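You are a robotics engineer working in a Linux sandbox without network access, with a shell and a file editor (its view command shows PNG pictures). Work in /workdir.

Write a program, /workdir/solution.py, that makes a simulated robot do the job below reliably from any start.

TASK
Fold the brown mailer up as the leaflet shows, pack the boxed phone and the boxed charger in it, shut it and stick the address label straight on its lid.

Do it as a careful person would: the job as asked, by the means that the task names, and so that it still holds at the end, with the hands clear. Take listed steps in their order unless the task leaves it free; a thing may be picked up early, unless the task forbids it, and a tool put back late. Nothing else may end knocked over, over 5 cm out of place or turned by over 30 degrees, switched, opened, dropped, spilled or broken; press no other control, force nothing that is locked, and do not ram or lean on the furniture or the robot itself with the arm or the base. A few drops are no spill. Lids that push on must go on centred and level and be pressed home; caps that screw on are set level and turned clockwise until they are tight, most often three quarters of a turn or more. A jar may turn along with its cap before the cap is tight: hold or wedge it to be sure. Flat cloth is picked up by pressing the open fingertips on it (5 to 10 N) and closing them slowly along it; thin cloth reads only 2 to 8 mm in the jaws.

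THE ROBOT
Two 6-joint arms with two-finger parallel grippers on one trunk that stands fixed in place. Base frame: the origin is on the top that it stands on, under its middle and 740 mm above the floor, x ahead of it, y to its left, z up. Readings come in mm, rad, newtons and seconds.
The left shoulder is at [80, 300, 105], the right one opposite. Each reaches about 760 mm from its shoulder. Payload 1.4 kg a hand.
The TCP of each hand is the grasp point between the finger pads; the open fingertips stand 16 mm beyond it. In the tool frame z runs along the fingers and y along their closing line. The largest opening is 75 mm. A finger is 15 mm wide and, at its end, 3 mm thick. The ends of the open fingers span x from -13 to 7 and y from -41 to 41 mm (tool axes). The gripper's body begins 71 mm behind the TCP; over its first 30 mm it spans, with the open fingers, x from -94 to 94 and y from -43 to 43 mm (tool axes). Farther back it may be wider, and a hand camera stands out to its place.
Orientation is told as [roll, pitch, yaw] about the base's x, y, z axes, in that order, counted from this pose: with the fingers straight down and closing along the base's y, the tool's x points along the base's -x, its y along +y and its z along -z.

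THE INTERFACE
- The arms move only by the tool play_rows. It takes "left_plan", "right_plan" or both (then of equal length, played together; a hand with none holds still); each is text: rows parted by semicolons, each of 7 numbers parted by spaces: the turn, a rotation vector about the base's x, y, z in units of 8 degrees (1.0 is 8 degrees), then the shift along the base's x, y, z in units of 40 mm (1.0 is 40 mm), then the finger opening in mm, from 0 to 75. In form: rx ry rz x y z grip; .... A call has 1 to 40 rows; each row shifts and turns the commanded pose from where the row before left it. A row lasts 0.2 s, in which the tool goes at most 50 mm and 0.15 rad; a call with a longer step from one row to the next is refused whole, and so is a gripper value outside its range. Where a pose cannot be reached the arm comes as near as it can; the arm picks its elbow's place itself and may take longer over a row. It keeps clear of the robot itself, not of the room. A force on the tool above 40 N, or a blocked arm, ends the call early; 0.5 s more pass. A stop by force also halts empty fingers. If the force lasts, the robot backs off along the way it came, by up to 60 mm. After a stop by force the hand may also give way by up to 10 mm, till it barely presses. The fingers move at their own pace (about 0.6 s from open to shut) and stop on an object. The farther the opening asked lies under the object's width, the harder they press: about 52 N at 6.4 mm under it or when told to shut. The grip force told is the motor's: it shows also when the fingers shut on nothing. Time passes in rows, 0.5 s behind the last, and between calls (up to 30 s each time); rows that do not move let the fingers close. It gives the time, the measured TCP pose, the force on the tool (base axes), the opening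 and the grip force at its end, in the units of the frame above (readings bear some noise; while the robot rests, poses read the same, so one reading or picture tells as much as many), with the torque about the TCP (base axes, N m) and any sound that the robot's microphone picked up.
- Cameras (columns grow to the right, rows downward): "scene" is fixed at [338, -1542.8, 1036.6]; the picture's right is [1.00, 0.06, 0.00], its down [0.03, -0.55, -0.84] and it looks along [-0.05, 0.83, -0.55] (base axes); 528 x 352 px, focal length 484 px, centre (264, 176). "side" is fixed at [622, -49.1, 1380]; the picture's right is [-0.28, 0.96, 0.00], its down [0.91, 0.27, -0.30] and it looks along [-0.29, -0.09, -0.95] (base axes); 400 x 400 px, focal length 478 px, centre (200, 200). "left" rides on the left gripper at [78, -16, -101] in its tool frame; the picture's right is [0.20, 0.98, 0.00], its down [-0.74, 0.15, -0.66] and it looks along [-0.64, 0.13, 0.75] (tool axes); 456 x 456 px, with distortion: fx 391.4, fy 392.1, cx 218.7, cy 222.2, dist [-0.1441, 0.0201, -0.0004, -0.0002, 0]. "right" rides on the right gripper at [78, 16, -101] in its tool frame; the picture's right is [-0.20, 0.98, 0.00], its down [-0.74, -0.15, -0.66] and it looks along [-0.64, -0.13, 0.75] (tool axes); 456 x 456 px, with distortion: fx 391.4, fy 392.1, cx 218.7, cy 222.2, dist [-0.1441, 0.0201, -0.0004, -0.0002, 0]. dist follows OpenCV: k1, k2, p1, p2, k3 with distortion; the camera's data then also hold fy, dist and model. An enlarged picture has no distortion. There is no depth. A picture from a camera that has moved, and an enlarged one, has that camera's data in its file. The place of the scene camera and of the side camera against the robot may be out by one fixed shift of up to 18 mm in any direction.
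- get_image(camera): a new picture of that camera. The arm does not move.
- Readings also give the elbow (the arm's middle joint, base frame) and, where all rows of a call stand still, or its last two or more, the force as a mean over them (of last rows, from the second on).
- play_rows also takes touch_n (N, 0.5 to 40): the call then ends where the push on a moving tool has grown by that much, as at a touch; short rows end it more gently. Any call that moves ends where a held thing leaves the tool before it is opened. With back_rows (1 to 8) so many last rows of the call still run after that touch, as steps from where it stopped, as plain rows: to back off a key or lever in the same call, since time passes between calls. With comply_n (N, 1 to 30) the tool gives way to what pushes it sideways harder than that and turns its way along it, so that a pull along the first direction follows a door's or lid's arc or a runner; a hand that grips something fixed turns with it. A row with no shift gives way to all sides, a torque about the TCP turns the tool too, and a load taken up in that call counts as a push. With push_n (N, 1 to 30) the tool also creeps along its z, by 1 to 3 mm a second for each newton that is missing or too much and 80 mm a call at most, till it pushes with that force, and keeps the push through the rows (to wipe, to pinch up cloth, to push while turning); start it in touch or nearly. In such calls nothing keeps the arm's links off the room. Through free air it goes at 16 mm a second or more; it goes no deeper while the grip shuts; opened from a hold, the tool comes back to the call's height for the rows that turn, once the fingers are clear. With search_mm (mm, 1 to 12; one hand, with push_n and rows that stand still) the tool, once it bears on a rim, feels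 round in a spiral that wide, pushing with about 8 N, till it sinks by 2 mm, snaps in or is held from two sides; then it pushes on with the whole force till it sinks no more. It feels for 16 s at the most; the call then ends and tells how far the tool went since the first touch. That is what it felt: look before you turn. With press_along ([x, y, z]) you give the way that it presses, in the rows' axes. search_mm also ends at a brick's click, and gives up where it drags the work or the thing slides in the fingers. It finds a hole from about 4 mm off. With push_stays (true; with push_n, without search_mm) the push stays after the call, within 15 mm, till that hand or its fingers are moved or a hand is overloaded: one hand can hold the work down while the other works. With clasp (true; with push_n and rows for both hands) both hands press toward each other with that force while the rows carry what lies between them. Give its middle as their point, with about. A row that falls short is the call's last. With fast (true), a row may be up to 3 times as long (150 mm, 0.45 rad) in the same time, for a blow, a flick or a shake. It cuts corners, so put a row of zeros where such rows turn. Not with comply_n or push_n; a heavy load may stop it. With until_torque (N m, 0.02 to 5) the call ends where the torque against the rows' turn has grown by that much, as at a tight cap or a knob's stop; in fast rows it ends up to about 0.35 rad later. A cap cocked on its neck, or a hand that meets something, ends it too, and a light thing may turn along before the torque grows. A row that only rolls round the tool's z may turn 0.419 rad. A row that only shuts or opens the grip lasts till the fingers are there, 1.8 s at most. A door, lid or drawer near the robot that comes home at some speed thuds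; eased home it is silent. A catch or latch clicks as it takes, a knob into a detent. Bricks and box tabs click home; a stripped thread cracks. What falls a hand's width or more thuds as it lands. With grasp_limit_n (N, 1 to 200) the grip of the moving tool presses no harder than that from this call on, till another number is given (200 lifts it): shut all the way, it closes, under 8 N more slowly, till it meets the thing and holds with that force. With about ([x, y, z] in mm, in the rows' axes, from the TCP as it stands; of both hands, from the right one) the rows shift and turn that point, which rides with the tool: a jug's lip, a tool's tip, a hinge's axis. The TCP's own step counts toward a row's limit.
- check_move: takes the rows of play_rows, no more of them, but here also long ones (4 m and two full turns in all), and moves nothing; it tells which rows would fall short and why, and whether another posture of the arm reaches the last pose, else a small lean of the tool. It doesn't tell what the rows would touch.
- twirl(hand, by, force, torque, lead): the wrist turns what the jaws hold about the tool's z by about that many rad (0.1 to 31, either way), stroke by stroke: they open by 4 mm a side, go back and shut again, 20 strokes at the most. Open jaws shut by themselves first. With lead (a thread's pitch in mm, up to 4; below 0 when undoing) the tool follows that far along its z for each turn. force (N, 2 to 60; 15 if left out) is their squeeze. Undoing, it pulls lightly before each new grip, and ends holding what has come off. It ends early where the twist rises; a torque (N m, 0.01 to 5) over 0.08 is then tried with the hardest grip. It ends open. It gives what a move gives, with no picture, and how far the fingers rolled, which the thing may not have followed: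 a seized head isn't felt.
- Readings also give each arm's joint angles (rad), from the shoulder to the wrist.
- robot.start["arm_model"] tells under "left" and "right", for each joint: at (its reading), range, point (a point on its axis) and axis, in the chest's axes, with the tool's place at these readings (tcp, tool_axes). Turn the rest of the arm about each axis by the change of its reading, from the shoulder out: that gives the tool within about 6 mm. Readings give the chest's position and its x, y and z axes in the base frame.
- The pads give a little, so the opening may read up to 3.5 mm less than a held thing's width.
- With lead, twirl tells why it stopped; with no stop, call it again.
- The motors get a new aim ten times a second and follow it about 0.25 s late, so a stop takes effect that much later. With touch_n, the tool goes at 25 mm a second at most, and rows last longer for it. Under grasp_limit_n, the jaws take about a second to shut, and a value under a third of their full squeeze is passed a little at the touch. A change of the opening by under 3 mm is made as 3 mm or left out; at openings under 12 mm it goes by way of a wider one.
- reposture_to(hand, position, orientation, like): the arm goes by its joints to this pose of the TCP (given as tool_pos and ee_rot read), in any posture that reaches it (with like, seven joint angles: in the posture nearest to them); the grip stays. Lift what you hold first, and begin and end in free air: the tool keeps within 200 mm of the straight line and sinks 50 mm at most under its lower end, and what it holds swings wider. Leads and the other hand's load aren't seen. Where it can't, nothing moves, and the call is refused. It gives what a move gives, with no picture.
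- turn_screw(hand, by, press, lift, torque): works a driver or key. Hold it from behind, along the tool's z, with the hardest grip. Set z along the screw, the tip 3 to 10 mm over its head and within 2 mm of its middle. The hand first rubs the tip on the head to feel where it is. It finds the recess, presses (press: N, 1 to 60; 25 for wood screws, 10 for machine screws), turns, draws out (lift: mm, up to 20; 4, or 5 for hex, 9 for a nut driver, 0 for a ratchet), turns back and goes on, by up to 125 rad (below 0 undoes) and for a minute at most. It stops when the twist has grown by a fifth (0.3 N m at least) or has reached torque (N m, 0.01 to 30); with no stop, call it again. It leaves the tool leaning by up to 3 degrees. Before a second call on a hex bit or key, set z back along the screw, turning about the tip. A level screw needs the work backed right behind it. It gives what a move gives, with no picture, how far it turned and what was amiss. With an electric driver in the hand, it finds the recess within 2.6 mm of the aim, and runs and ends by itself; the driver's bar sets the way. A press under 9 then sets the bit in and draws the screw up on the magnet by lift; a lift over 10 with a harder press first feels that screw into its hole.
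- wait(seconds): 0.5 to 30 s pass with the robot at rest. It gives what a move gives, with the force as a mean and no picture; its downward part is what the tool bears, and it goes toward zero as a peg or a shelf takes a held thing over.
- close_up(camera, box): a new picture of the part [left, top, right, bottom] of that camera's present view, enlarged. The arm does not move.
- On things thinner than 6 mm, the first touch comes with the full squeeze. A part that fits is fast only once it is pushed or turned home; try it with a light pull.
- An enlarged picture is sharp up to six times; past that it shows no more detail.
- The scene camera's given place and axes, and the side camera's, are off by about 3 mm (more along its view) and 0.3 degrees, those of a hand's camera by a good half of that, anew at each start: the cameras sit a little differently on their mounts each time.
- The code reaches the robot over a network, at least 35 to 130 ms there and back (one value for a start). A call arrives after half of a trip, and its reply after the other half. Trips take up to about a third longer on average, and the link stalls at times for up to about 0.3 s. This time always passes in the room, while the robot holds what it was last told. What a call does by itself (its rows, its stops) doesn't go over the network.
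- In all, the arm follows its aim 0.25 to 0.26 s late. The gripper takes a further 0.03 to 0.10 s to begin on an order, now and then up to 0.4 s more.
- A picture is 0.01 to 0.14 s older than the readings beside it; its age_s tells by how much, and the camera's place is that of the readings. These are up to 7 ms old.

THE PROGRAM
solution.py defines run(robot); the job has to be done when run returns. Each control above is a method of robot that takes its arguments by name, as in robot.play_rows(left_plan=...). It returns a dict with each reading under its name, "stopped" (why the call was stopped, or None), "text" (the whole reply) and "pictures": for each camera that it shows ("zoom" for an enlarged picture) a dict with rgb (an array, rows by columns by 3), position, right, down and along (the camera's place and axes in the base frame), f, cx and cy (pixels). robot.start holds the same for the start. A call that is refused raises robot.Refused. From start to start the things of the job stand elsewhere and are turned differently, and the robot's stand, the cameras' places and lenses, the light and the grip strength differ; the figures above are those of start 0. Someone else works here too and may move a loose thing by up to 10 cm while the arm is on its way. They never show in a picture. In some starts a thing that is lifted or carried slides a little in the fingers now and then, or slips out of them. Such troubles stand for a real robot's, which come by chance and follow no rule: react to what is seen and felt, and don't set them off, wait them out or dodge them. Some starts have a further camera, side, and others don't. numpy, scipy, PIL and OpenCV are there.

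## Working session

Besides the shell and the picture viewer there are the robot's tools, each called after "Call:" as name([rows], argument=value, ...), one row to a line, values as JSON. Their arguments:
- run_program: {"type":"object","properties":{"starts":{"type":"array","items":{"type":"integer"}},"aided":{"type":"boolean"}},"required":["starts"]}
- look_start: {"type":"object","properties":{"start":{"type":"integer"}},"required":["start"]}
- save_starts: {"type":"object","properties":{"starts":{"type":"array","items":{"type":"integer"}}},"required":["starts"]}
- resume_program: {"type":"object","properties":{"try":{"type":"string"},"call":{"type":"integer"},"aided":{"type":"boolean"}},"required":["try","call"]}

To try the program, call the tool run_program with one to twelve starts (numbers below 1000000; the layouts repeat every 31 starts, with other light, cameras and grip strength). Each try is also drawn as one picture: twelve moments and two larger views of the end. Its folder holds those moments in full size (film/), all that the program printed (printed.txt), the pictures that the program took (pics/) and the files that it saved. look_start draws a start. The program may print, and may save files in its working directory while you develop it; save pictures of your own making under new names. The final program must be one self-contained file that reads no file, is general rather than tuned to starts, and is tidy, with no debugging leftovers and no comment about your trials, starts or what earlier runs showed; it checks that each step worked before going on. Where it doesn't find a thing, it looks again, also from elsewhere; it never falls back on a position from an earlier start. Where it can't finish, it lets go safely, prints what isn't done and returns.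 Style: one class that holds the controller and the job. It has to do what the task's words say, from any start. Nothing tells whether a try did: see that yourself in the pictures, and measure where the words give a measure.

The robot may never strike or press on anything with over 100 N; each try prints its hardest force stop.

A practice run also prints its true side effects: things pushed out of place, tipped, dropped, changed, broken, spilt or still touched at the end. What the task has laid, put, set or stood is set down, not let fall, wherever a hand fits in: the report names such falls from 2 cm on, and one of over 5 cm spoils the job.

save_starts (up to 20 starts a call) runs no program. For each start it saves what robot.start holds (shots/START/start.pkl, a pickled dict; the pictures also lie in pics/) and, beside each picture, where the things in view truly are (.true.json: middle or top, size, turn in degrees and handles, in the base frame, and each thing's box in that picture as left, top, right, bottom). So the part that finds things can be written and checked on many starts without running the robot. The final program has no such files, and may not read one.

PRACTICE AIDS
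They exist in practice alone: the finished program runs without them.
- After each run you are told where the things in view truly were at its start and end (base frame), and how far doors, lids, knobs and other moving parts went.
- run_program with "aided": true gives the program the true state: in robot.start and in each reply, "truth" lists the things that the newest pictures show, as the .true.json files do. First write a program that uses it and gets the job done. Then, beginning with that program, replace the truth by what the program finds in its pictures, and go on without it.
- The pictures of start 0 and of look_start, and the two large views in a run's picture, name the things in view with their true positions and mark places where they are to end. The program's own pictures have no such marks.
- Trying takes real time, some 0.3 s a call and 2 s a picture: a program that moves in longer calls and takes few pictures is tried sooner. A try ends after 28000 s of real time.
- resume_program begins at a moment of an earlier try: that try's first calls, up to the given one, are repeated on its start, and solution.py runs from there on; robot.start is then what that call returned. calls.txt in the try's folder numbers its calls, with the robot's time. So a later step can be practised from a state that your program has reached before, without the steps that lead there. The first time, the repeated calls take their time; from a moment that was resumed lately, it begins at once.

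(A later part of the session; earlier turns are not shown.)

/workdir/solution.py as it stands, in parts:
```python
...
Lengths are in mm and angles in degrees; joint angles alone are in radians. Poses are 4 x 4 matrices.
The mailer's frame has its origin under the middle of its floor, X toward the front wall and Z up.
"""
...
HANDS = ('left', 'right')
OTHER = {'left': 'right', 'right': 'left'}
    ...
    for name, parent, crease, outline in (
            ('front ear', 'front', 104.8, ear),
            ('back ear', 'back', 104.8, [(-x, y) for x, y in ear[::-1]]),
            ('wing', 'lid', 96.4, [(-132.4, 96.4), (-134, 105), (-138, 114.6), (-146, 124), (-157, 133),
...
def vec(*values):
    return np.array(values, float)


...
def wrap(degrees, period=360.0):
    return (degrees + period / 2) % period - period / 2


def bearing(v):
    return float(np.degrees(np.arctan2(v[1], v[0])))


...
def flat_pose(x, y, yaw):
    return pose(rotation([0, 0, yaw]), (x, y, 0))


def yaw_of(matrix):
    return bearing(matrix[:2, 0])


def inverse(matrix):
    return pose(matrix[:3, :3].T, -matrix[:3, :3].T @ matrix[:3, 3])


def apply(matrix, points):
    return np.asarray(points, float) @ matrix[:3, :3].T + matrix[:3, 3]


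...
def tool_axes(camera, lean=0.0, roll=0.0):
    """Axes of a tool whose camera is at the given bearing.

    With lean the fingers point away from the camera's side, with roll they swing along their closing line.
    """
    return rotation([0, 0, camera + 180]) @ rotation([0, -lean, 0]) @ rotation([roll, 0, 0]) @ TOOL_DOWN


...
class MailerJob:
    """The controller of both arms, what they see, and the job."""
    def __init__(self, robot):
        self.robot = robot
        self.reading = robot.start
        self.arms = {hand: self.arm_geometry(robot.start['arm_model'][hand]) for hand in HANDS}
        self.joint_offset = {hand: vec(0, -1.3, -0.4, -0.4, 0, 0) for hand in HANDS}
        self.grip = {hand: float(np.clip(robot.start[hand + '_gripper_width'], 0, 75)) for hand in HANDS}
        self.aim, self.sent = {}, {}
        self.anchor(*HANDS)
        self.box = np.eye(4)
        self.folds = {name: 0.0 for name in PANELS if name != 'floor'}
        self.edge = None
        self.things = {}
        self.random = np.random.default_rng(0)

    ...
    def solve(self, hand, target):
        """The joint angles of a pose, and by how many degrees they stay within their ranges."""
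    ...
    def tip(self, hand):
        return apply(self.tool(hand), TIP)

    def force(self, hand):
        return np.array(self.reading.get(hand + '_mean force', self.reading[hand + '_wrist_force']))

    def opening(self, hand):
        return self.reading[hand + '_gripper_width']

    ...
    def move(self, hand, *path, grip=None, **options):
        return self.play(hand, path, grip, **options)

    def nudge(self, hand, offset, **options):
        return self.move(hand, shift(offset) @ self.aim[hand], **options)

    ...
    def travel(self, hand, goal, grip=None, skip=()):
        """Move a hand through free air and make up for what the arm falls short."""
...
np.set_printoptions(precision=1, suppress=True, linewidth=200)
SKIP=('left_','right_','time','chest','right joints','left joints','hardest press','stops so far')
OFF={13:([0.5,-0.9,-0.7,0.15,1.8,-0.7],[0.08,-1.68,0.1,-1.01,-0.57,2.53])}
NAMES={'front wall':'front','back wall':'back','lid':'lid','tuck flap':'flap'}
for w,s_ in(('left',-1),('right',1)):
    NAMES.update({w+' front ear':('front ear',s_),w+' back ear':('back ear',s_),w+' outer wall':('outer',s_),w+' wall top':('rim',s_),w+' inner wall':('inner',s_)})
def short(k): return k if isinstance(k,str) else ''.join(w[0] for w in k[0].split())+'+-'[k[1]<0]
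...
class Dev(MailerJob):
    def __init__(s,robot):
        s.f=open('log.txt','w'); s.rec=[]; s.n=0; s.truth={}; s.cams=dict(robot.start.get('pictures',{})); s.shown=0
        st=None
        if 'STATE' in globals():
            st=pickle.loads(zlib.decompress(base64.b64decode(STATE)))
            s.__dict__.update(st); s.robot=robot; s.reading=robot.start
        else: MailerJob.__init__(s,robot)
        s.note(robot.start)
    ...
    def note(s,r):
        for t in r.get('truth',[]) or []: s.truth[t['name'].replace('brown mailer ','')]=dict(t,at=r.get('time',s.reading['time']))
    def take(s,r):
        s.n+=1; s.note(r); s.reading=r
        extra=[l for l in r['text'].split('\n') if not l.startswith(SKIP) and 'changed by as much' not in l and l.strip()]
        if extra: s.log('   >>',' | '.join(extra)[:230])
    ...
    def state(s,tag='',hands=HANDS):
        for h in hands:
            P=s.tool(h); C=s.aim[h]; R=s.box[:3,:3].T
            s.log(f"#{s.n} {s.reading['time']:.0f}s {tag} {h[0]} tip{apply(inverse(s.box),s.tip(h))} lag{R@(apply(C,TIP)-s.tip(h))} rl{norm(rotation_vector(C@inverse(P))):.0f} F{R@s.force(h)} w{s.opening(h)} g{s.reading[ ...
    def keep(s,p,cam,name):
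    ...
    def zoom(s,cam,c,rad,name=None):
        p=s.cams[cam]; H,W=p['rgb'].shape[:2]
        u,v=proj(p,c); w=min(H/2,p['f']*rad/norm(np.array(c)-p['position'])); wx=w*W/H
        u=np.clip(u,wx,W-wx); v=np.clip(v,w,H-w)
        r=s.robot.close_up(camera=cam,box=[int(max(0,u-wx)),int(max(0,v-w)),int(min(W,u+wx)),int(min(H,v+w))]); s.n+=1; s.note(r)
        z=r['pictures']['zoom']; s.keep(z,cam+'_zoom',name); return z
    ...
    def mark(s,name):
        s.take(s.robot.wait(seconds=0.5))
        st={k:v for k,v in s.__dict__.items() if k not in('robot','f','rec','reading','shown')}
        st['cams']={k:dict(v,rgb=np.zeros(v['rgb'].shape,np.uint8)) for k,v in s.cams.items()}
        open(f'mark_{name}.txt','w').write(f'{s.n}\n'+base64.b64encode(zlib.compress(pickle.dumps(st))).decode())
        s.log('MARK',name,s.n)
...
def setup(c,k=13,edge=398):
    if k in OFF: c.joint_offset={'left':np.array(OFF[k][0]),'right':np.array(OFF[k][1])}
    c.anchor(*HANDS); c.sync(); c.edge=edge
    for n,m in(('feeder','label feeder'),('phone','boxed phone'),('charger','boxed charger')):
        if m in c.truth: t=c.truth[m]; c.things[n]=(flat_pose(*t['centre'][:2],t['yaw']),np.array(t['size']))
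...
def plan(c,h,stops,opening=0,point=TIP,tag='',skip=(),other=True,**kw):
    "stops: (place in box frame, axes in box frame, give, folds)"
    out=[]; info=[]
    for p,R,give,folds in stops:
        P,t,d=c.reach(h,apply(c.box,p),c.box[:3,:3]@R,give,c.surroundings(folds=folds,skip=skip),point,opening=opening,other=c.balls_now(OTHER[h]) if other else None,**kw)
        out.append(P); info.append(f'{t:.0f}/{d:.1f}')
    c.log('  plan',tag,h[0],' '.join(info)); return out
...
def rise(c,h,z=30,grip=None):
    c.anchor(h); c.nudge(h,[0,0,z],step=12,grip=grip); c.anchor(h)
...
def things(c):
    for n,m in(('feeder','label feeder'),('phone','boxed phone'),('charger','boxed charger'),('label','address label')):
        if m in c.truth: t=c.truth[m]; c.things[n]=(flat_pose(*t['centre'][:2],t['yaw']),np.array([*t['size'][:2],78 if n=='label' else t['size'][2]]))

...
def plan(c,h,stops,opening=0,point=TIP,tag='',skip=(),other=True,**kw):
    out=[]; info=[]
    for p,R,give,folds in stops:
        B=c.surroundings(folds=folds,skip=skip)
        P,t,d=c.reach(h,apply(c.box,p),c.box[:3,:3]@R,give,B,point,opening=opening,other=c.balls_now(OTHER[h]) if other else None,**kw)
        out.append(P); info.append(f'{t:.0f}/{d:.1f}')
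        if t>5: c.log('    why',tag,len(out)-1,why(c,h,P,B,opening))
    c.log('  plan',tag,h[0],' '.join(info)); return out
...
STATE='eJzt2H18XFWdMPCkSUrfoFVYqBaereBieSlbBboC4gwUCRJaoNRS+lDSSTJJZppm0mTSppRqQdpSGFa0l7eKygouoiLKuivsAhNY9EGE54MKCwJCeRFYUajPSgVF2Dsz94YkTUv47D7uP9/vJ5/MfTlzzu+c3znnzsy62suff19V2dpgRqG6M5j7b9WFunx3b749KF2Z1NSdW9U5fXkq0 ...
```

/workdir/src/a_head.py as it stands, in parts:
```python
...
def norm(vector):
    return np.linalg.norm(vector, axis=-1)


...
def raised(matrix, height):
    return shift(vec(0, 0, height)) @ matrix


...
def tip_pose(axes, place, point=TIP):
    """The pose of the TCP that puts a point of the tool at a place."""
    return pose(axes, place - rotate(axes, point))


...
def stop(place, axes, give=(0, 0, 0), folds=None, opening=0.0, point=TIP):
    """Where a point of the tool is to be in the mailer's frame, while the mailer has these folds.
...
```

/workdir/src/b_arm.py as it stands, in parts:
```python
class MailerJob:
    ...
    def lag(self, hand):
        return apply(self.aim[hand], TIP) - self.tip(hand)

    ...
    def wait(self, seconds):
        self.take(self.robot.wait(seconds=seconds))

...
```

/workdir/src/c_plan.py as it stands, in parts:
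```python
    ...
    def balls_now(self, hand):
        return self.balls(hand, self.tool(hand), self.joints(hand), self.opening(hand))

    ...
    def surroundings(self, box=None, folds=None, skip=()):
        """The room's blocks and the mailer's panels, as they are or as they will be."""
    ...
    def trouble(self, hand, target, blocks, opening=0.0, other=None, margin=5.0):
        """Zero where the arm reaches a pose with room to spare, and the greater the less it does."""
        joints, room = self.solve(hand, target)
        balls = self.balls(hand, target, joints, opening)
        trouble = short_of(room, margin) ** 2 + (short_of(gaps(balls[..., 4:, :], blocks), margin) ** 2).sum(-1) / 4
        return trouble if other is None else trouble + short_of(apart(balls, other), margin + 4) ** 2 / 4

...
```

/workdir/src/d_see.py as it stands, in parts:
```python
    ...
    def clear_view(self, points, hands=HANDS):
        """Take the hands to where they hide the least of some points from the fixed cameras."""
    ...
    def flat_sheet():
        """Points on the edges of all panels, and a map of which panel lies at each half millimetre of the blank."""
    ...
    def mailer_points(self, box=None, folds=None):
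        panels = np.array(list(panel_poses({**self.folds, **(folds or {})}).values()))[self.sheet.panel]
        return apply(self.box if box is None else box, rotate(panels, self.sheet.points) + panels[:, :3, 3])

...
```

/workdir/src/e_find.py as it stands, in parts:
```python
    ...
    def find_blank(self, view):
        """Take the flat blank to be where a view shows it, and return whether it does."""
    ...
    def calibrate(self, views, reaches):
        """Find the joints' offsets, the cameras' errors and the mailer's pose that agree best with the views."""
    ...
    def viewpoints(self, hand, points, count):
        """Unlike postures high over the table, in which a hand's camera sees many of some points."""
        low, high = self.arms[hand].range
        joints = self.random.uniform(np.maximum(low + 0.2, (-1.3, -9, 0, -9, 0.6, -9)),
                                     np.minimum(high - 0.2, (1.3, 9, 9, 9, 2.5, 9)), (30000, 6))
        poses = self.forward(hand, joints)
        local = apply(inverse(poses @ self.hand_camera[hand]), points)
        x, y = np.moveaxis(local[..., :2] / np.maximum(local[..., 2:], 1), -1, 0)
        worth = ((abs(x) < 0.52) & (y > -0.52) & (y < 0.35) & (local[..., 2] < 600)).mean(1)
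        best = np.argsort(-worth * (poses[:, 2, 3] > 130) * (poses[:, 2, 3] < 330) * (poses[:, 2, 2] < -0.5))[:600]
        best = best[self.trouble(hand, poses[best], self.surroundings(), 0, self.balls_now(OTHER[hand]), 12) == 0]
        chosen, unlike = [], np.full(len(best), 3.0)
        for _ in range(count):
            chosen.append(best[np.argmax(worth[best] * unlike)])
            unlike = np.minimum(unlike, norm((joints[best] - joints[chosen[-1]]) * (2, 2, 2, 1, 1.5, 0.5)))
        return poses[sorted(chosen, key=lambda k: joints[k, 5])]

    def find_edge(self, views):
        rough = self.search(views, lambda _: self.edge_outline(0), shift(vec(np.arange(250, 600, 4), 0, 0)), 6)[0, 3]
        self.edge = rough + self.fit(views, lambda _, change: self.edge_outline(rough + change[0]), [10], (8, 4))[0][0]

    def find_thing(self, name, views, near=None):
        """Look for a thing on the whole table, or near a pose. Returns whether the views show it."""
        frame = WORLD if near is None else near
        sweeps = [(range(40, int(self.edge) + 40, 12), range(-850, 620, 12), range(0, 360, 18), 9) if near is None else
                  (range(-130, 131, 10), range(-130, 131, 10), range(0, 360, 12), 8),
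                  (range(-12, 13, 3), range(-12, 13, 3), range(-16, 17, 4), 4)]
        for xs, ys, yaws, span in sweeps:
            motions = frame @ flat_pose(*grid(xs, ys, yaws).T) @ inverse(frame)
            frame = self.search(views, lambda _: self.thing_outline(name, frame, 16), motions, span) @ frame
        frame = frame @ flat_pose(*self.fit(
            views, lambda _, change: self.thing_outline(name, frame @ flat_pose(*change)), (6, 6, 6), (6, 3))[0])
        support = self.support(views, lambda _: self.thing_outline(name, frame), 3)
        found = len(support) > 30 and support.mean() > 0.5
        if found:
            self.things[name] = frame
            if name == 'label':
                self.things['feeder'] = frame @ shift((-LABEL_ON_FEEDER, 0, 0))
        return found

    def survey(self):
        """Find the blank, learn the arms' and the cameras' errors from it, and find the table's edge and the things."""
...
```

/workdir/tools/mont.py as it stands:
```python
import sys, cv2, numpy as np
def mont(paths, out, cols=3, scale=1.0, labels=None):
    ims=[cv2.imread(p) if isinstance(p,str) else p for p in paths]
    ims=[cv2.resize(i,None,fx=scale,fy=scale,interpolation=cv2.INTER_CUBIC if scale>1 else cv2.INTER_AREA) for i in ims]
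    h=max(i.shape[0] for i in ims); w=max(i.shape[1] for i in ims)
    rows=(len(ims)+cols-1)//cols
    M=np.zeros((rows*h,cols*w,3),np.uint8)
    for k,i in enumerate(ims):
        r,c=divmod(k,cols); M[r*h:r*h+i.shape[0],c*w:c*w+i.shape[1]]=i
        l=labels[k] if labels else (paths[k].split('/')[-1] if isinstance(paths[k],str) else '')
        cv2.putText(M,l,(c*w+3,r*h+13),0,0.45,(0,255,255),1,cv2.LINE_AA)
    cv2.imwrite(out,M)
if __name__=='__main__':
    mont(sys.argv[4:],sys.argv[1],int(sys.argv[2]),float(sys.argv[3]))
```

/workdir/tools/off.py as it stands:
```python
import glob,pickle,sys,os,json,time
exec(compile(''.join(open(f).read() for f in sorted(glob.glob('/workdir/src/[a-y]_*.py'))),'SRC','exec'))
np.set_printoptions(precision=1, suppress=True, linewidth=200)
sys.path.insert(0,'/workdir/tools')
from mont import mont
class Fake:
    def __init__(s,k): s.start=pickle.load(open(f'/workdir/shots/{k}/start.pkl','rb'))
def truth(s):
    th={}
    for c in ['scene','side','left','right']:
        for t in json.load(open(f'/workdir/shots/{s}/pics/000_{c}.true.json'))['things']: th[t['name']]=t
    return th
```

View /workdir/view/a.png

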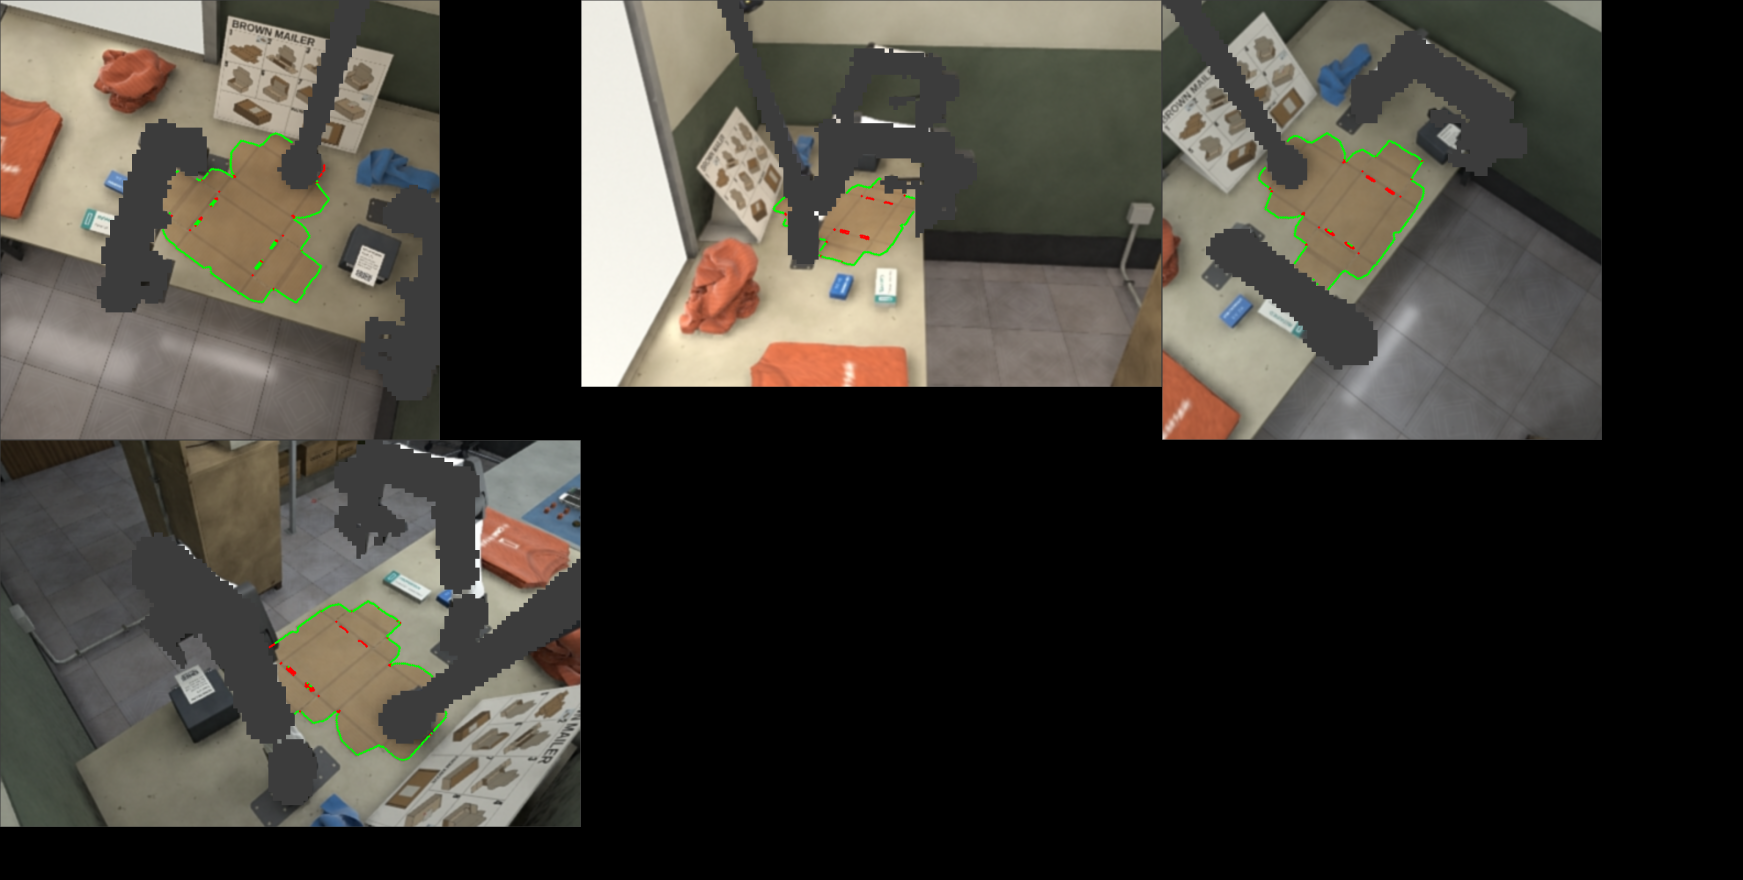

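```bash
cd /workdir && cat > src/z_dev.py <<'E'

import pickle, base64, traceback, zlib, time
np.set_printoptions(precision=1, suppress=True, linewidth=200)
SKIP=('left_','right_','time','chest','right joints','left joints','hardest press','stops so far')
NAMES={'front wall':'front','back wall':'back','lid':'lid','tuck flap':'flap'}
for w,s_ in(('left',-1),('right',1)):
    NAMES.update({w+' front ear':('front ear',s_),w+' back ear':('back ear',s_),w+' outer wall':('outer',s_),w+' wall top':('rim',s_),w+' inner wall':('inner',s_)})
TN={'phone':'boxed phone','charger':'boxed charger','label':'address label','feeder':'label feeder'}
def short(k): return k if isinstance(k,str) else ''.join(w[0] for w in k[0].split())+'+-'[k[1]<0]
def true_state(truth,near):
    m=truth['brown mailer']; y=yaw_of(near); F={}
    for k,t in truth.items():
        if 'now' in t: F[NAMES.get(k) or (('wing',-1 if 'left' in k else 1) if 'left' in k or 'right' in k else 'flap')]=t['now'] or 0.
    return flat_pose(m['centre'][0],m['centre'][1],y+wrap(m['yaw']-90-y,180)),F
def xyy(M): return np.r_[M[:2,3],yaw_of(M)]
class Proxy:
    def __init__(s,robot,dev): s.r,s.d=robot,dev; s.start=robot.start; s.Refused=robot.Refused
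    def __getattr__(s,name):
        def call(**k):
            r=getattr(s.r,name)(**k); s.d.n+=1; s.d.note(r); return r
        return call
class Dev(MailerJob):
    def __init__(s,robot):
        s.f=open('log.txt','w'); s.rec=[]; s.n=0; s.truth={}; s.shown=0; s.dry='dry' in vars(type(robot)); robot=Proxy(robot,s)
        if 'STATE' in globals():
            s.__dict__.update(pickle.loads(zlib.decompress(base64.b64decode(STATE)))); s.robot=robot; s.reading=robot.start; s.sheet=s.flat_sheet()
        else: MailerJob.__init__(s,robot)
        s.note(robot.start)
    def log(s,*a): print(*a,file=s.f,flush=True)
    def at(s): return f"#{s.n} {s.reading['time']:.0f}s"
    def note(s,r):
        for t in r.get('truth',[]) or []: s.truth[t['name'].replace('brown mailer ','')]=dict(t,at=s.n)
    def take(s,r):
        MailerJob.take(s,r)
        extra=[l for l in r['text'].split('\n') if not l.startswith(SKIP) and 'changed by as much' not in l and l.strip()]
        if extra: s.log('   >>',s.at(),' | '.join(extra).replace('; the commanded pose is now the measured one','').replace(' (the readings are from after the stop)','')[:200])
    def state(s,tag='',hands=HANDS):
        for h in hands:
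            R=s.box[:3,:3].T
            s.log(f"{s.at()} {tag} {h[0]} tip{apply(inverse(s.box),s.tip(h))} lag{R@s.lag(h)} F{R@s.force(h)} w{s.opening(h)}")
    def view(s,cam,p):
        s.rec.append(dict(cam=cam,pic=dict(p,rgb=cv2.imencode('.png',p['rgb'][:,:,::-1])[1]),n=s.n,r={k:v for k,v in s.reading.items() if k not in('pictures','text','truth','arm_model')},truth=dict(s.truth),box=s.box,folds=dict(s.folds),things=dict(s.things),edge=s.edge,jo=dict(s.joint_offset),ce=dict(s.camera_error)))
        return MailerJob.view(s,cam,p)
    def angles(s,tag=''):
        if 'brown mailer' not in s.truth: return s.log(f'  E{s.at()}',tag,xyy(s.box),' '.join(f'{short(k)}={v:.0f}' for k,v in s.folds.items() if abs(v)>3))
        B,F=true_state(s.truth,s.box); d=xyy(s.box)-xyy(B); d[2]=wrap(d[2])
        s.log(f'  T{s.at()}',tag,xyy(B).round(),'err',d,*['TILT',s.truth['brown mailer']['tilt']]*bool(s.truth['brown mailer']['tilt']),' '.join(f"{short(k)}={F[k]:.0f}"+(f'({s.folds[k]-F[k]:+.0f})' if abs(s.folds[k]-F[k])>3.5 else '') for k in HINGES if k in F and max(abs(F[k]),abs(s.folds[k]))>4))
    def errors(s):
        out=[]
        for n,F in s.things.items():
            T=s.truth.get(TN.get(n))
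            if T and n!='feeder': out.append(f"{n} {np.r_[F[:2,3]-T['centre'][:2],wrap(yaw_of(F)-T['yaw']+90*(n=='label'),180)]}")
        return ' '.join(out)
    def mark(s,name):
        s.wait(0.5)
        st={k:v for k,v in s.__dict__.items() if k not in('robot','f','rec','reading','shown','sheet','dry')}
        st['cameras']={k:dict(v,rgb=np.zeros(v['rgb'].shape,np.uint8)) for k,v in s.cameras.items()}
        open(f'mark_{name}.txt','w').write(f'{s.n}\n'+base64.b64encode(zlib.compress(pickle.dumps(st))).decode())
def run(robot):
    c=Dev(robot); t=time.time()
    try: exp(c)
    except Exception: c.log(traceback.format_exc()[-900:])
    finally: c.log('end',c.at(),f'real {time.time()-t:.0f} cpu {time.process_time():.0f}'); pickle.dump(c.rec,open('rec.pkl','wb'))
E
cat > dev/y1.py <<'E'
def exp(c):
    c.survey(); c.angles('survey'); c.log('edge',round(c.edge,1),c.errors(),*c.joint_offset.values())
    h='right' if c.box[1,3]<0 else 'left'
    for F in(8,16,26):
        hd=bearing(c.box[:3,3]-c.arms[h].foot)
        P,k=c.plan(h,[stop([-10,0,7],tool_axes(hd+180-yaw_of(c.box),0),(0,20,30),opening=60)]); P=P[0]
        c.travel(h,raised(P,25),60); c.move(h,P); c.move(h,rest=6,push_n=F,press_along=[0,0,-1]); t0=c.tip(h); b0=np.array(c.truth['brown mailer']['centre'])
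        c.nudge(h,vec(0,OUTWARD[h]*40*(-1 if F!=16 else 1),0),step=4,rest=2,push_n=F,press_along=[0,0,-1]); t1=c.tip(h); f=c.force(h); c.rise(h,25)
        c.zoom('side' if 'side' in c.cameras else 'scene',c.mailer_points()); c.log('drag',F,'tip0',t0[2].round(1),t1-t0,np.array(c.truth['brown mailer']['centre'])-b0,f); c.box=true_state(c.truth,c.box)[0]
E
cat > mk.sh <<'E'
#!/bin/bash
# mk.sh experiment.py [mark file]
cd /workdir; cat src/[a-y]_*.py src/z_dev.py $1 > solution.py
if [ -n "$2" ]; then echo "STATE='$(tail -1 $2)'" >> solution.py; echo "resume $(dirname $2) call $(head -1 $2)"; fi
python3 -m py_compile solution.py
E
sed -i 's/found = len(support) > 30 and support.mean() > 0.5/found = len(support) > 30 and support.mean() > 0.65/' src/e_find.py
./mk.sh dev/y1.py; cat > /tmp/t2.py <<'E'
exec(open('/workdir/tools/off.py').read())
for k in(13,28,6):
    c=MailerJob(Fake(k)); c.find_blank(c.view('side',c.cameras['side'])); pts=c.mailer_points()[::6]
    for h in HANDS:
        t=time.time(); P=c.viewpoints(h,pts,6); print(k,h,round(time.time()-t,1),np.degrees(c.solve(h,P)[0]).round().astype(int).tolist(),P[:,2,3].round())
    c.travel=lambda h,P:print(h,P[:3,3]); c.clear_view(pts)
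    v=[c.view(n,c.cameras[n]) for n in('side','scene')]; t=time.time(); print(len(c.calibrate(v,(20,10,5))),xyy(c.box) if 0 else c.box[:2,3],time.time()-t)
E
python3 /tmp/t2.py
```

```text
13 left 0.8 [[48, -12, 87, 66, 97, -101], [68, -34, 138, 49, 131, -80], [39, -14, 154, -8, 44, -14], [-23, -9, 139, 73, 38, 58], [46, 34, 74, 70, 40, 79], [64, -34, 108, 74, 54, 91]] [306. 164.  51. 131. 156. 297.]
13 right 0.4 [[49, -13, 110, 53, 95, -100], [74, -51, 142, 42, 116, -97], [65, -40, 119, 72, 106, -39], [46, -21, 107, 69, 48, 80], [-15, 6, 91, 74, 36, 93], [62, 34, 67, 65, 64, 106]] [190. 189. 198. 275. 264. 141.]
left [324.1 484.8 184.4]
right [ 381.2 -328.2  184.4]
2 [248.9  17.1] 0.2956509590148926
28 left 0.4 [[58, -1, 114, 16, 84, -80], [73, 28, 74, 63, 107, -57], [39, -14, 154, -8, 44, -14], [50, 2, 113, 25, 42, 61], [56, 24, 65, 74, 35, 88], [64, -34, 108, 74, 54, 91]] [163. 130.  50. 183. 282. 297.]
28 right 0.3 [[36, -22, 114, 65, 115, -105], [68, -46, 144, 72, 139, -96], [-47, -25, 112, 73, 112, -89], [-69, -34, 139, 70, 43, 63], [71, -54, 154, 72, 106, 99], [-8, -18, 110, 73, 77, 104]] [217. 167. 215. 160.  36. 190.]
left [381.2 328.1 184.4]
right [  31.9 -621.2  184.4]
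2 [ 250.3 -299.6] 0.24428296089172363
6 left 0.3 [[56, 18, 88, 64, 115, -87], [68, -34, 138, 49, 131, -80], [-23, -9, 139, 73, 38, 58], [19, 11, 90, 72, 41, 64], [1, -14, 114, 70, 42, 89], [64, -34, 108, 74, 54, 91]] [146. 164. 131. 220. 229. 297.]
6 right 0.3 [[49, -13, 110, 53, 95, -100], [74, -51, 142, 42, 116, -97], [65, 18, 61, 75, 109, -68], [37, -10, 119, 72, 43, -29], [46, -21, 107, 69, 48, 80], [58, 15, 77, 75, 46, 93]] [190. 189. 258. 141. 275. 255.]
left [362.9 410.4 184.4]
right [ 362.9 -410.2  184.4]
2 [235.1 124. ] 0.47955894470214844
```

```bash
cd /workdir && python3 - <<'E'
s=open('/workdir/src/e_find.py').read()
a=s.index("        low, high = self.arms[hand].range\n"); b=s.index("    def find_edge")
s=s[:a]+'''        x, y, z, camera, lean, roll = self.random.uniform((-200, -330, 120, 0, -45, -45), (200, 330, 300, 360, 30, 45),
                                                          (20000, 6)).T
        poses = tip_pose(tool_axes(camera, lean, roll), points.mean(0) * (1, 1, 0) + vec(x, y, z))
        poses = poses[self.solve(hand, poses)[1] > 12][:1500]
        poses = poses[self.trouble(hand, poses, self.surroundings(), 0, self.balls_now(OTHER[hand]), 12) == 0]
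        local = apply(inverse(poses @ self.hand_camera[hand]), points)
        x, y = np.moveaxis(local[..., :2] / np.maximum(local[..., 2:], 1), -1, 0)
        worth = ((abs(x) < 0.52) & (y > -0.52) & (y < 0.35) & (local[..., 2] < 600)).mean(1)
        joints, chosen, unlike = self.solve(hand, poses)[0], [], np.full(len(poses), 3.0)
        for _ in range(count):
            chosen.append(np.argmax(worth * unlike))
            unlike = np.minimum(unlike, norm((joints - joints[chosen[-1]]) * (2, 2, 2, 1, 1.5, 0.5)))
        return poses[sorted(chosen, key=lambda k: joints[k, 5])]

'''+s[b:]
open('/workdir/src/e_find.py','w').write(s)
E
python3 /tmp/t2.py | grep '\[\['; ./mk.sh dev/y1.py
```

```text
13 left 0.2 [[13, -1, 94, 72, 68, -93], [51, -27, 128, 60, 101, -92], [87, -41, 138, 76, 121, -52], [35, -16, 122, 75, 60, 12], [65, -29, 119, 67, 76, 76], [49, 26, 71, 75, 48, 88]] [180. 137. 135. 135. 185. 211.]
13 right 0.2 [[65, -19, 102, 74, 117, -106], [31, 12, 74, 75, 68, -101], [92, -43, 128, 76, 129, -80], [36, -21, 122, 70, 57, 9], [68, -44, 121, 60, 78, 64], [76, 11, 86, 72, 91, 100]] [263. 211. 211. 150. 227. 157.]
28 left 0.1 [[65, -14, 120, 33, 95, -100], [59, 14, 95, 33, 81, -91], [53, 24, 68, 74, 75, -87], [80, 15, 79, 72, 110, -52], [60, 4, 107, 54, 53, 29], [56, 23, 64, 57, 42, 97]] [185. 148. 165. 181. 139. 302.]
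28 right 0.2 [[88, -36, 141, 73, 133, -97], [-30, -21, 114, 76, 101, -84], [31, -18, 128, 75, 122, -78], [21, 5, 88, 76, 65, 84], [-63, -15, 131, 70, 48, 93], [66, -41, 130, 75, 91, 103]] [148. 176. 139. 213. 140. 142.]
6 left 0.2 [[103, -35, 113, 70, 128, -100], [33, -15, 109, 71, 95, -93], [68, -46, 133, 57, 118, -92], [73, -28, 121, 72, 80, 88], [5, -15, 102, 72, 48, 94], [45, 5, 91, 72, 55, 100]] [287. 178. 200. 164. 276. 220.]
6 right 0.1 [[70, 17, 79, 69, 111, -102], [56, -26, 123, 57, 96, -97], [105, -38, 117, 72, 129, -73], [57, -12, 116, 55, 63, 33], [79, -40, 116, 75, 86, 43], [30, -8, 98, 74, 40, 85]] [188. 160. 258. 150. 201. 285.]
```

Call:
run_program(starts=[0,1,3,6,7,13,15,19,21,24,27,28], aided=true)

```text
start 0: the program ran to its end; ended at 119 s after 55 calls; force stops 0; side effects: none; picture: runs/060_start0/film.png
truly, at the start (base frame, mm): brown mailer middle [233.0, -131.0, 2.0], turned 70.0 degrees; boxed phone middle [309.0, -468.0, 9.0], turned 90.0 degrees; brown mailer inside top [229.0, -130.0, 3.0], turned 70.0 degrees; boxed charger middle [186.0, -474.0, 10.0], turned -100.0 degrees; address label middle [240.0, 216.0, 75.0], turned 83.0 degrees; brown mailer left front ear middle [278.0, -291.0, 2.0], turned to -0.0 degrees (shut 90.0, open 0.0); brown mailer front wall middle [325.0, -164.0, 2.0], turned to 0.0 degrees (shut 90.0, open 0.0); label feeder middle [202.0, 221.0, 38.0], turned 83.0 degrees; brown mailer left outer wall middle [185.0, -263.0, 2.0], turned to 0.0 degrees (shut 90.0, open 0.0); brown mailer left wall top middle [174.0, -296.0, 2.0], turned to 0.0 degrees (shut 90.0, open 0.0); brown mailer left inner wall middle [162.0, -328.0, 2.0], turned to 0.0 degrees (shut 90.0, open 0.0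); brown mailer right inner wall middle [303.0, 66.0, 2.0], turned to 0.0 degrees (shut 90.0, open 0.0); brown mailer right front ear middle [369.0, -37.0, 2.0], turned to -0.0 degrees (shut 90.0, open 0.0); brown mailer right wall top middle [291.0, 34.0, 2.0], turned to 0.0 degrees (shut 90.0, open 0.0); brown mailer left back ear middle [96.0, -225.0, 2.0], turned to 0.0 degrees (shut 90.0, open 0.0); brown mailer right outer wall middle [280.0, 1.0, 2.0], turned to 0.0 degrees (shut 90.0, open 0.0)
truly, at the end (base frame, mm): brown mailer middle [235.0, -127.0, 2.0], turned 72.0 degrees; boxed phone middle [309.0, -468.0, 9.0], turned 90.0 degrees; brown mailer inside top [232.0, -125.0, 3.0], turned 72.0 degrees; boxed charger middle [186.0, -474.0, 10.0], turned -100.0 degrees; address label middle [240.0, 216.0, 75.0], turned 83.0 degrees; brown mailer back wall middle [142.0, -96.0, 2.0], turned to -0.0 degrees (shut 90.0, open 0.0); brown mailer right outer wall middle [278.0, 7.0, 2.0], turned to 0.0 degrees (shut 90.0, open 0.0); brown mailer front wall middle [328.0, -157.0, 2.0], turned to 0.1 degrees (shut 90.0, open 0.0); brown mailer right back ear middle [185.0, 32.0, 2.0], turned to 0.2 degrees (shut 90.0, open 0.0); brown mailer right wall top middle [289.0, 40.0, 2.0], turned to 0.0 degrees (shut 90.0, open 0.0); brown mailer right front ear middle [369.0, -28.0, 2.0], turned to 0.0 degrees (shut 90.0, open 0.0); brown mailer left outer wall middle [192.0, -260.0, 2.0], turned to -0.0 degrees (shut 90.0, open 0.0); brown mailer lid middle [50.0, -67.0, 2.0], turned to 0.0 degrees (shut 90.0, open 0.0); brown mailer right inner wall middle [300.0, 73.0, 2.0], turned to 0.0 degrees (shut 90.0, open 0.0); brown mailer left back ear middle [102.0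, -225.0, 2.0], turned to 0.2 degrees (shut 90.0, open 0.0); brown mailer right lid wing middle [86.0, 49.0, 2.0], turned to 0.1 degrees (shut 90.0, open 0.0)
truly, parts that move: brown mailer left front ear turns from 90 (shut) to 0 (open) degrees: -0 at the start, -0 to -0 on the way, 0 at the end; brown mailer front wall turns from 90 (shut) to 0 (open) degrees: 0 at the start, 0 to 0.1 on the way, 0.1 at the end; brown mailer left outer wall turns from 90 (shut) to 0 (open) degrees: 0 at the start, 0 to 0.3 on the way, -0 at the end; brown mailer left wall top turns from 90 (shut) to 0 (open) degrees: 0 at the start, 0 to 0 on the way, 0 at the end; brown mailer left inner wall turns from 90 (shut) to 0 (open) degrees: 0 at the start, 0 to 0 on the way, 0 at the end; brown mailer right inner wall turns from 90 (shut) to 0 (open) degrees: 0 at the start, 0 to 0 on the way, 0 at the end; brown mailer right front ear turns from 90 (shut) to 0 (open) degrees: -0 at the start, -0 to -0 on the way, 0 at the end; brown mailer right wall top turns from 90 (shut) to 0 (open) degrees: 0 at the start, 0 to 0 on the way, 0 at the end

start 1: the program ran to its end; ended at 14 s after 5 calls; force stops 0; side effects: none; picture: runs/060_start1/film.png
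truly, at the start (base frame, mm): brown mailer middle [293.0, -226.0, 2.0], turned 91.0 degrees; boxed phone middle [299.0, -630.0, 9.0], turned 112.0 degrees; brown mailer inside top [289.0, -226.0, 3.0], turned 91.0 degrees; boxed charger middle [157.0, -593.0, 10.0], turned 177.0 degrees; address label middle [287.0, 117.0, 75.0], turned 102.0 degrees; brown mailer left front ear middle [392.0, -358.0, 2.0], turned to -0.0 degrees (shut 90.0, open 0.0); brown mailer front wall middle [390.0, -224.0, 2.0], turned to 0.0 degrees (shut 90.0, open 0.0); brown mailer left outer wall middle [296.0, -366.0, 2.0], turned to -0.0 degrees (shut 90.0, open 0.0); brown mailer left wall top middle [297.0, -401.0, 2.0], turned to 0.0 degrees (shut 90.0, open 0.0); brown mailer left inner wall middle [297.0, -435.0, 2.0], turned to 0.0 degrees (shut 90.0, open 0.0); brown mailer right front ear middle [386.0, -89.0, 2.0], turned to 0.0 degrees (shut 90.0, open 0.0); brown mailer left back ear middle [199.0, -363.0, 2.0], turned to 0.0 degrees (shut 90.0, open 0.0); brown mailer back wall middle [194.0, -228.0, 2.0], turned to 0.0 degrees (shut 90.0, open 0.0); label feeder middle [250.0, 109.0, 38.0], turned 102.0 degrees; brown mailer right outer wall middle [289.0, -86.0, 2.0], turned to 0.0 degrees (shut 90.0, open 0.0); brown mailer right wall top middle [288.0, -51.0, 2.0], turned to 0.0 degrees (shut 90.0, open 0.0)
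truly, at the end (base frame, mm): brown mailer middle [293.0, -226.0, 2.0], turned 91.0 degrees; boxed phone middle [299.0, -630.0, 9.0], turned 112.0 degrees; brown mailer inside top [289.0, -226.0, 3.0], turned 91.0 degrees; boxed charger middle [157.0, -593.0, 10.0], turned 177.0 degrees; address label middle [287.0, 117.0, 75.0], turned 102.0 degrees; label feeder middle [250.0, 109.0, 38.0], turned 102.0 degrees; orange t-shirt middle [-121.0, -644.0, 53.0], its own corners (two of the hem, then the upper outer ends) [[-213.0, -616.0, 2.0], [-167.0, -633.0, 1.0], [-211.0, -707.0, 15.0], [-199.0, -689.0, 5.0]], the middle of its top edge [-99.0, -644.0, 94.0], 11% lying open; brown mailer right inner wall middle [288.0, -17.0, 2.0], turned to 0.0 degrees (shut 90.0, open 0.0); brown mailer right wall top middle [288.0, -51.0, 2.0], turned to 0.0 degrees (shut 90.0, open 0.0); brown mailer right outer wall middle [289.0, -86.0, 2.0], turned to 0.0 degrees (shut 90.0, open 0.0); brown mailer right back ear middle [193.0, -93.0, 2.0], turned to 0.0 degrees (shut 90.0, open 0.0); brown mailer left lid wing middle [99.0, -351.0, 2.0], turned to 0.0 degrees (shut 90.0, open 0.0); brown mailer right front ear middle [386.0, -89.0, 2.0], turned to 0.0 degrees (shut 90.0, open 0.0); brown mailer left back ear middle [199.0, -363.0, 2.0], turned to 0.0 degrees (shut 90.0, open 0.0); brown mailer right lid wing middle [94.0, -110.0, 2.0], turned to 0.0 degrees (shut 90.0, open 0.0); brown mailer left inner wall middle [297.0, -435.0, 2.0], turned to 0.0 degrees (shut 90.0, open 0.0)
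truly, parts that move: brown mailer left front ear turns from 90 (shut) to 0 (open) degrees: -0 at the start, -0 to -0 on the way, -0 at the end; brown mailer front wall turns from 90 (shut) to 0 (open) degrees: 0 at the start, 0 to 0 on the way, 0 at the end; brown mailer left outer wall turns from 90 (shut) to 0 (open) degrees: -0 at the start, -0 to -0 on the way, -0 at the end; brown mailer left wall top turns from 90 (shut) to 0 (open) degrees: 0 at the start, 0 to 0 on the way, 0 at the end; brown mailer left inner wall turns from 90 (shut) to 0 (open) degrees: 0 at the start, 0 to 0 on the way, 0 at the end; brown mailer right front ear turns from 90 (shut) to 0 (open) degrees: 0 at the start, 0 to 0 on the way, 0 at the end; brown mailer left back ear turns from 90 (shut) to 0 (open) degrees: 0 at the start, 0 to 0 on the way, 0 at the end; brown mailer back wall turns from 90 (shut) to 0 (open) degrees: 0 at the start, 0 to 0 on the way, 0 at the end

start 3: the program ran to its end; ended at 15 s after 7 calls; force stops 0; side effects: none; picture: runs/060_start3/film.png
truly, at the start (base frame, mm): brown mailer middle [270.0, -182.0, 2.0], turned 117.0 degrees; boxed phone middle [313.0, -671.0, 9.0], turned 99.0 degrees; brown mailer inside top [266.0, -184.0, 3.0], turned 117.0 degrees; boxed charger middle [131.0, -635.0, 10.0], turned -149.0 degrees; address label middle [192.0, 113.0, 75.0], turned 70.0 degrees; brown mailer left front ear middle [417.0, -258.0, 2.0], turned to -0.0 degrees (shut 90.0, open 0.0); brown mailer left wall top middle [349.0, -338.0, 2.0], turned to 0.0 degrees (shut 90.0, open 0.0); brown mailer left outer wall middle [333.0, -307.0, 2.0], turned to 0.0 degrees (shut 90.0, open 0.0); brown mailer left inner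 wall middle [365.0, -369.0, 2.0], turned to 0.0 degrees (shut 90.0, open 0.0); brown mailer left back ear middle [245.0, -346.0, 2.0], turned to 0.0 degrees (shut 90.0, open 0.0); brown mailer front wall middle [357.0, -138.0, 2.0], turned to 0.0 degrees (shut 90.0, open 0.0); brown mailer back wall middle [182.0, -226.0, 2.0], turned to -0.0 degrees (shut 90.0, open 0.0); brown mailer left lid wing middle [150.0, -378.0, 2.0], turned to 0.0 degrees (shut 90.0, open 0.0); label feeder middle [156.0, 126.0, 38.0], turned 70.0 degrees; brown mailer right front ear middle [295.0, -18.0, 2.0], turned to -0.0 degrees (shut 90.0, open 0.0); brown mailer lid middle [97.0, -270.0, 2.0], turned to 0.0 degrees (shut 90.0, open 0.0)
truly, at the end (base frame, mm): brown mailer middle [270.0, -182.0, 2.0], turned 117.0 degrees; boxed phone middle [313.0, -671.0, 9.0], turned 99.0 degrees; brown mailer inside top [266.0, -184.0, 3.0], turned 117.0 degrees; boxed charger middle [131.0, -635.0, 10.0], turned -149.0 degrees; address label middle [192.0, 113.0, 75.0], turned 70.0 degrees; orange t-shirt middle [-121.0, -644.0, 53.0], its own corners (two of the hem, then the upper outer ends) [[-213.0, -616.0, 2.0], [-167.0, -633.0, 1.0], [-211.0, -707.0, 15.0], [-199.0, -689.0, 5.0]], the middle of its top edge [-99.0, -644.0, 94.0], 11% lying open; label feeder middle [156.0, 126.0, 38.0], turned 70.0 degrees; brown mailer right inner wall middle [175.0, 5.0, 2.0], turned to 0.0 degrees (shut 90.0, open 0.0); brown mailer right front ear middle [295.0, -18.0, 2.0], turned to -0.0 degrees (shut 90.0, open 0.0); brown mailer right wall top middle [191.0, -26.0, 2.0], turned to 0.0 degrees (shut 90.0, open 0.0); brown mailer right outer wall middle [207.0, -57.0, 2.0], turned to 0.0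 degrees (shut 90.0, open 0.0); brown mailer left lid wing middle [150.0, -378.0, 2.0], turned to 0.0 degrees (shut 90.0, open 0.0); brown mailer right back ear middle [123.0, -106.0, 2.0], turned to 0.0 degrees (shut 90.0, open 0.0); folded orange t-shirt middle [190.0, -936.0, 29.0], turned 91.0 degrees; brown mailer front wall middle [357.0, -138.0, 2.0], turned to 0.0 degrees (shut 90.0, open 0.0); brown mailer tuck flap middle [14.0, -312.0, 2.0], turned to -0.0 degrees (shut 90.0, open 0.0)
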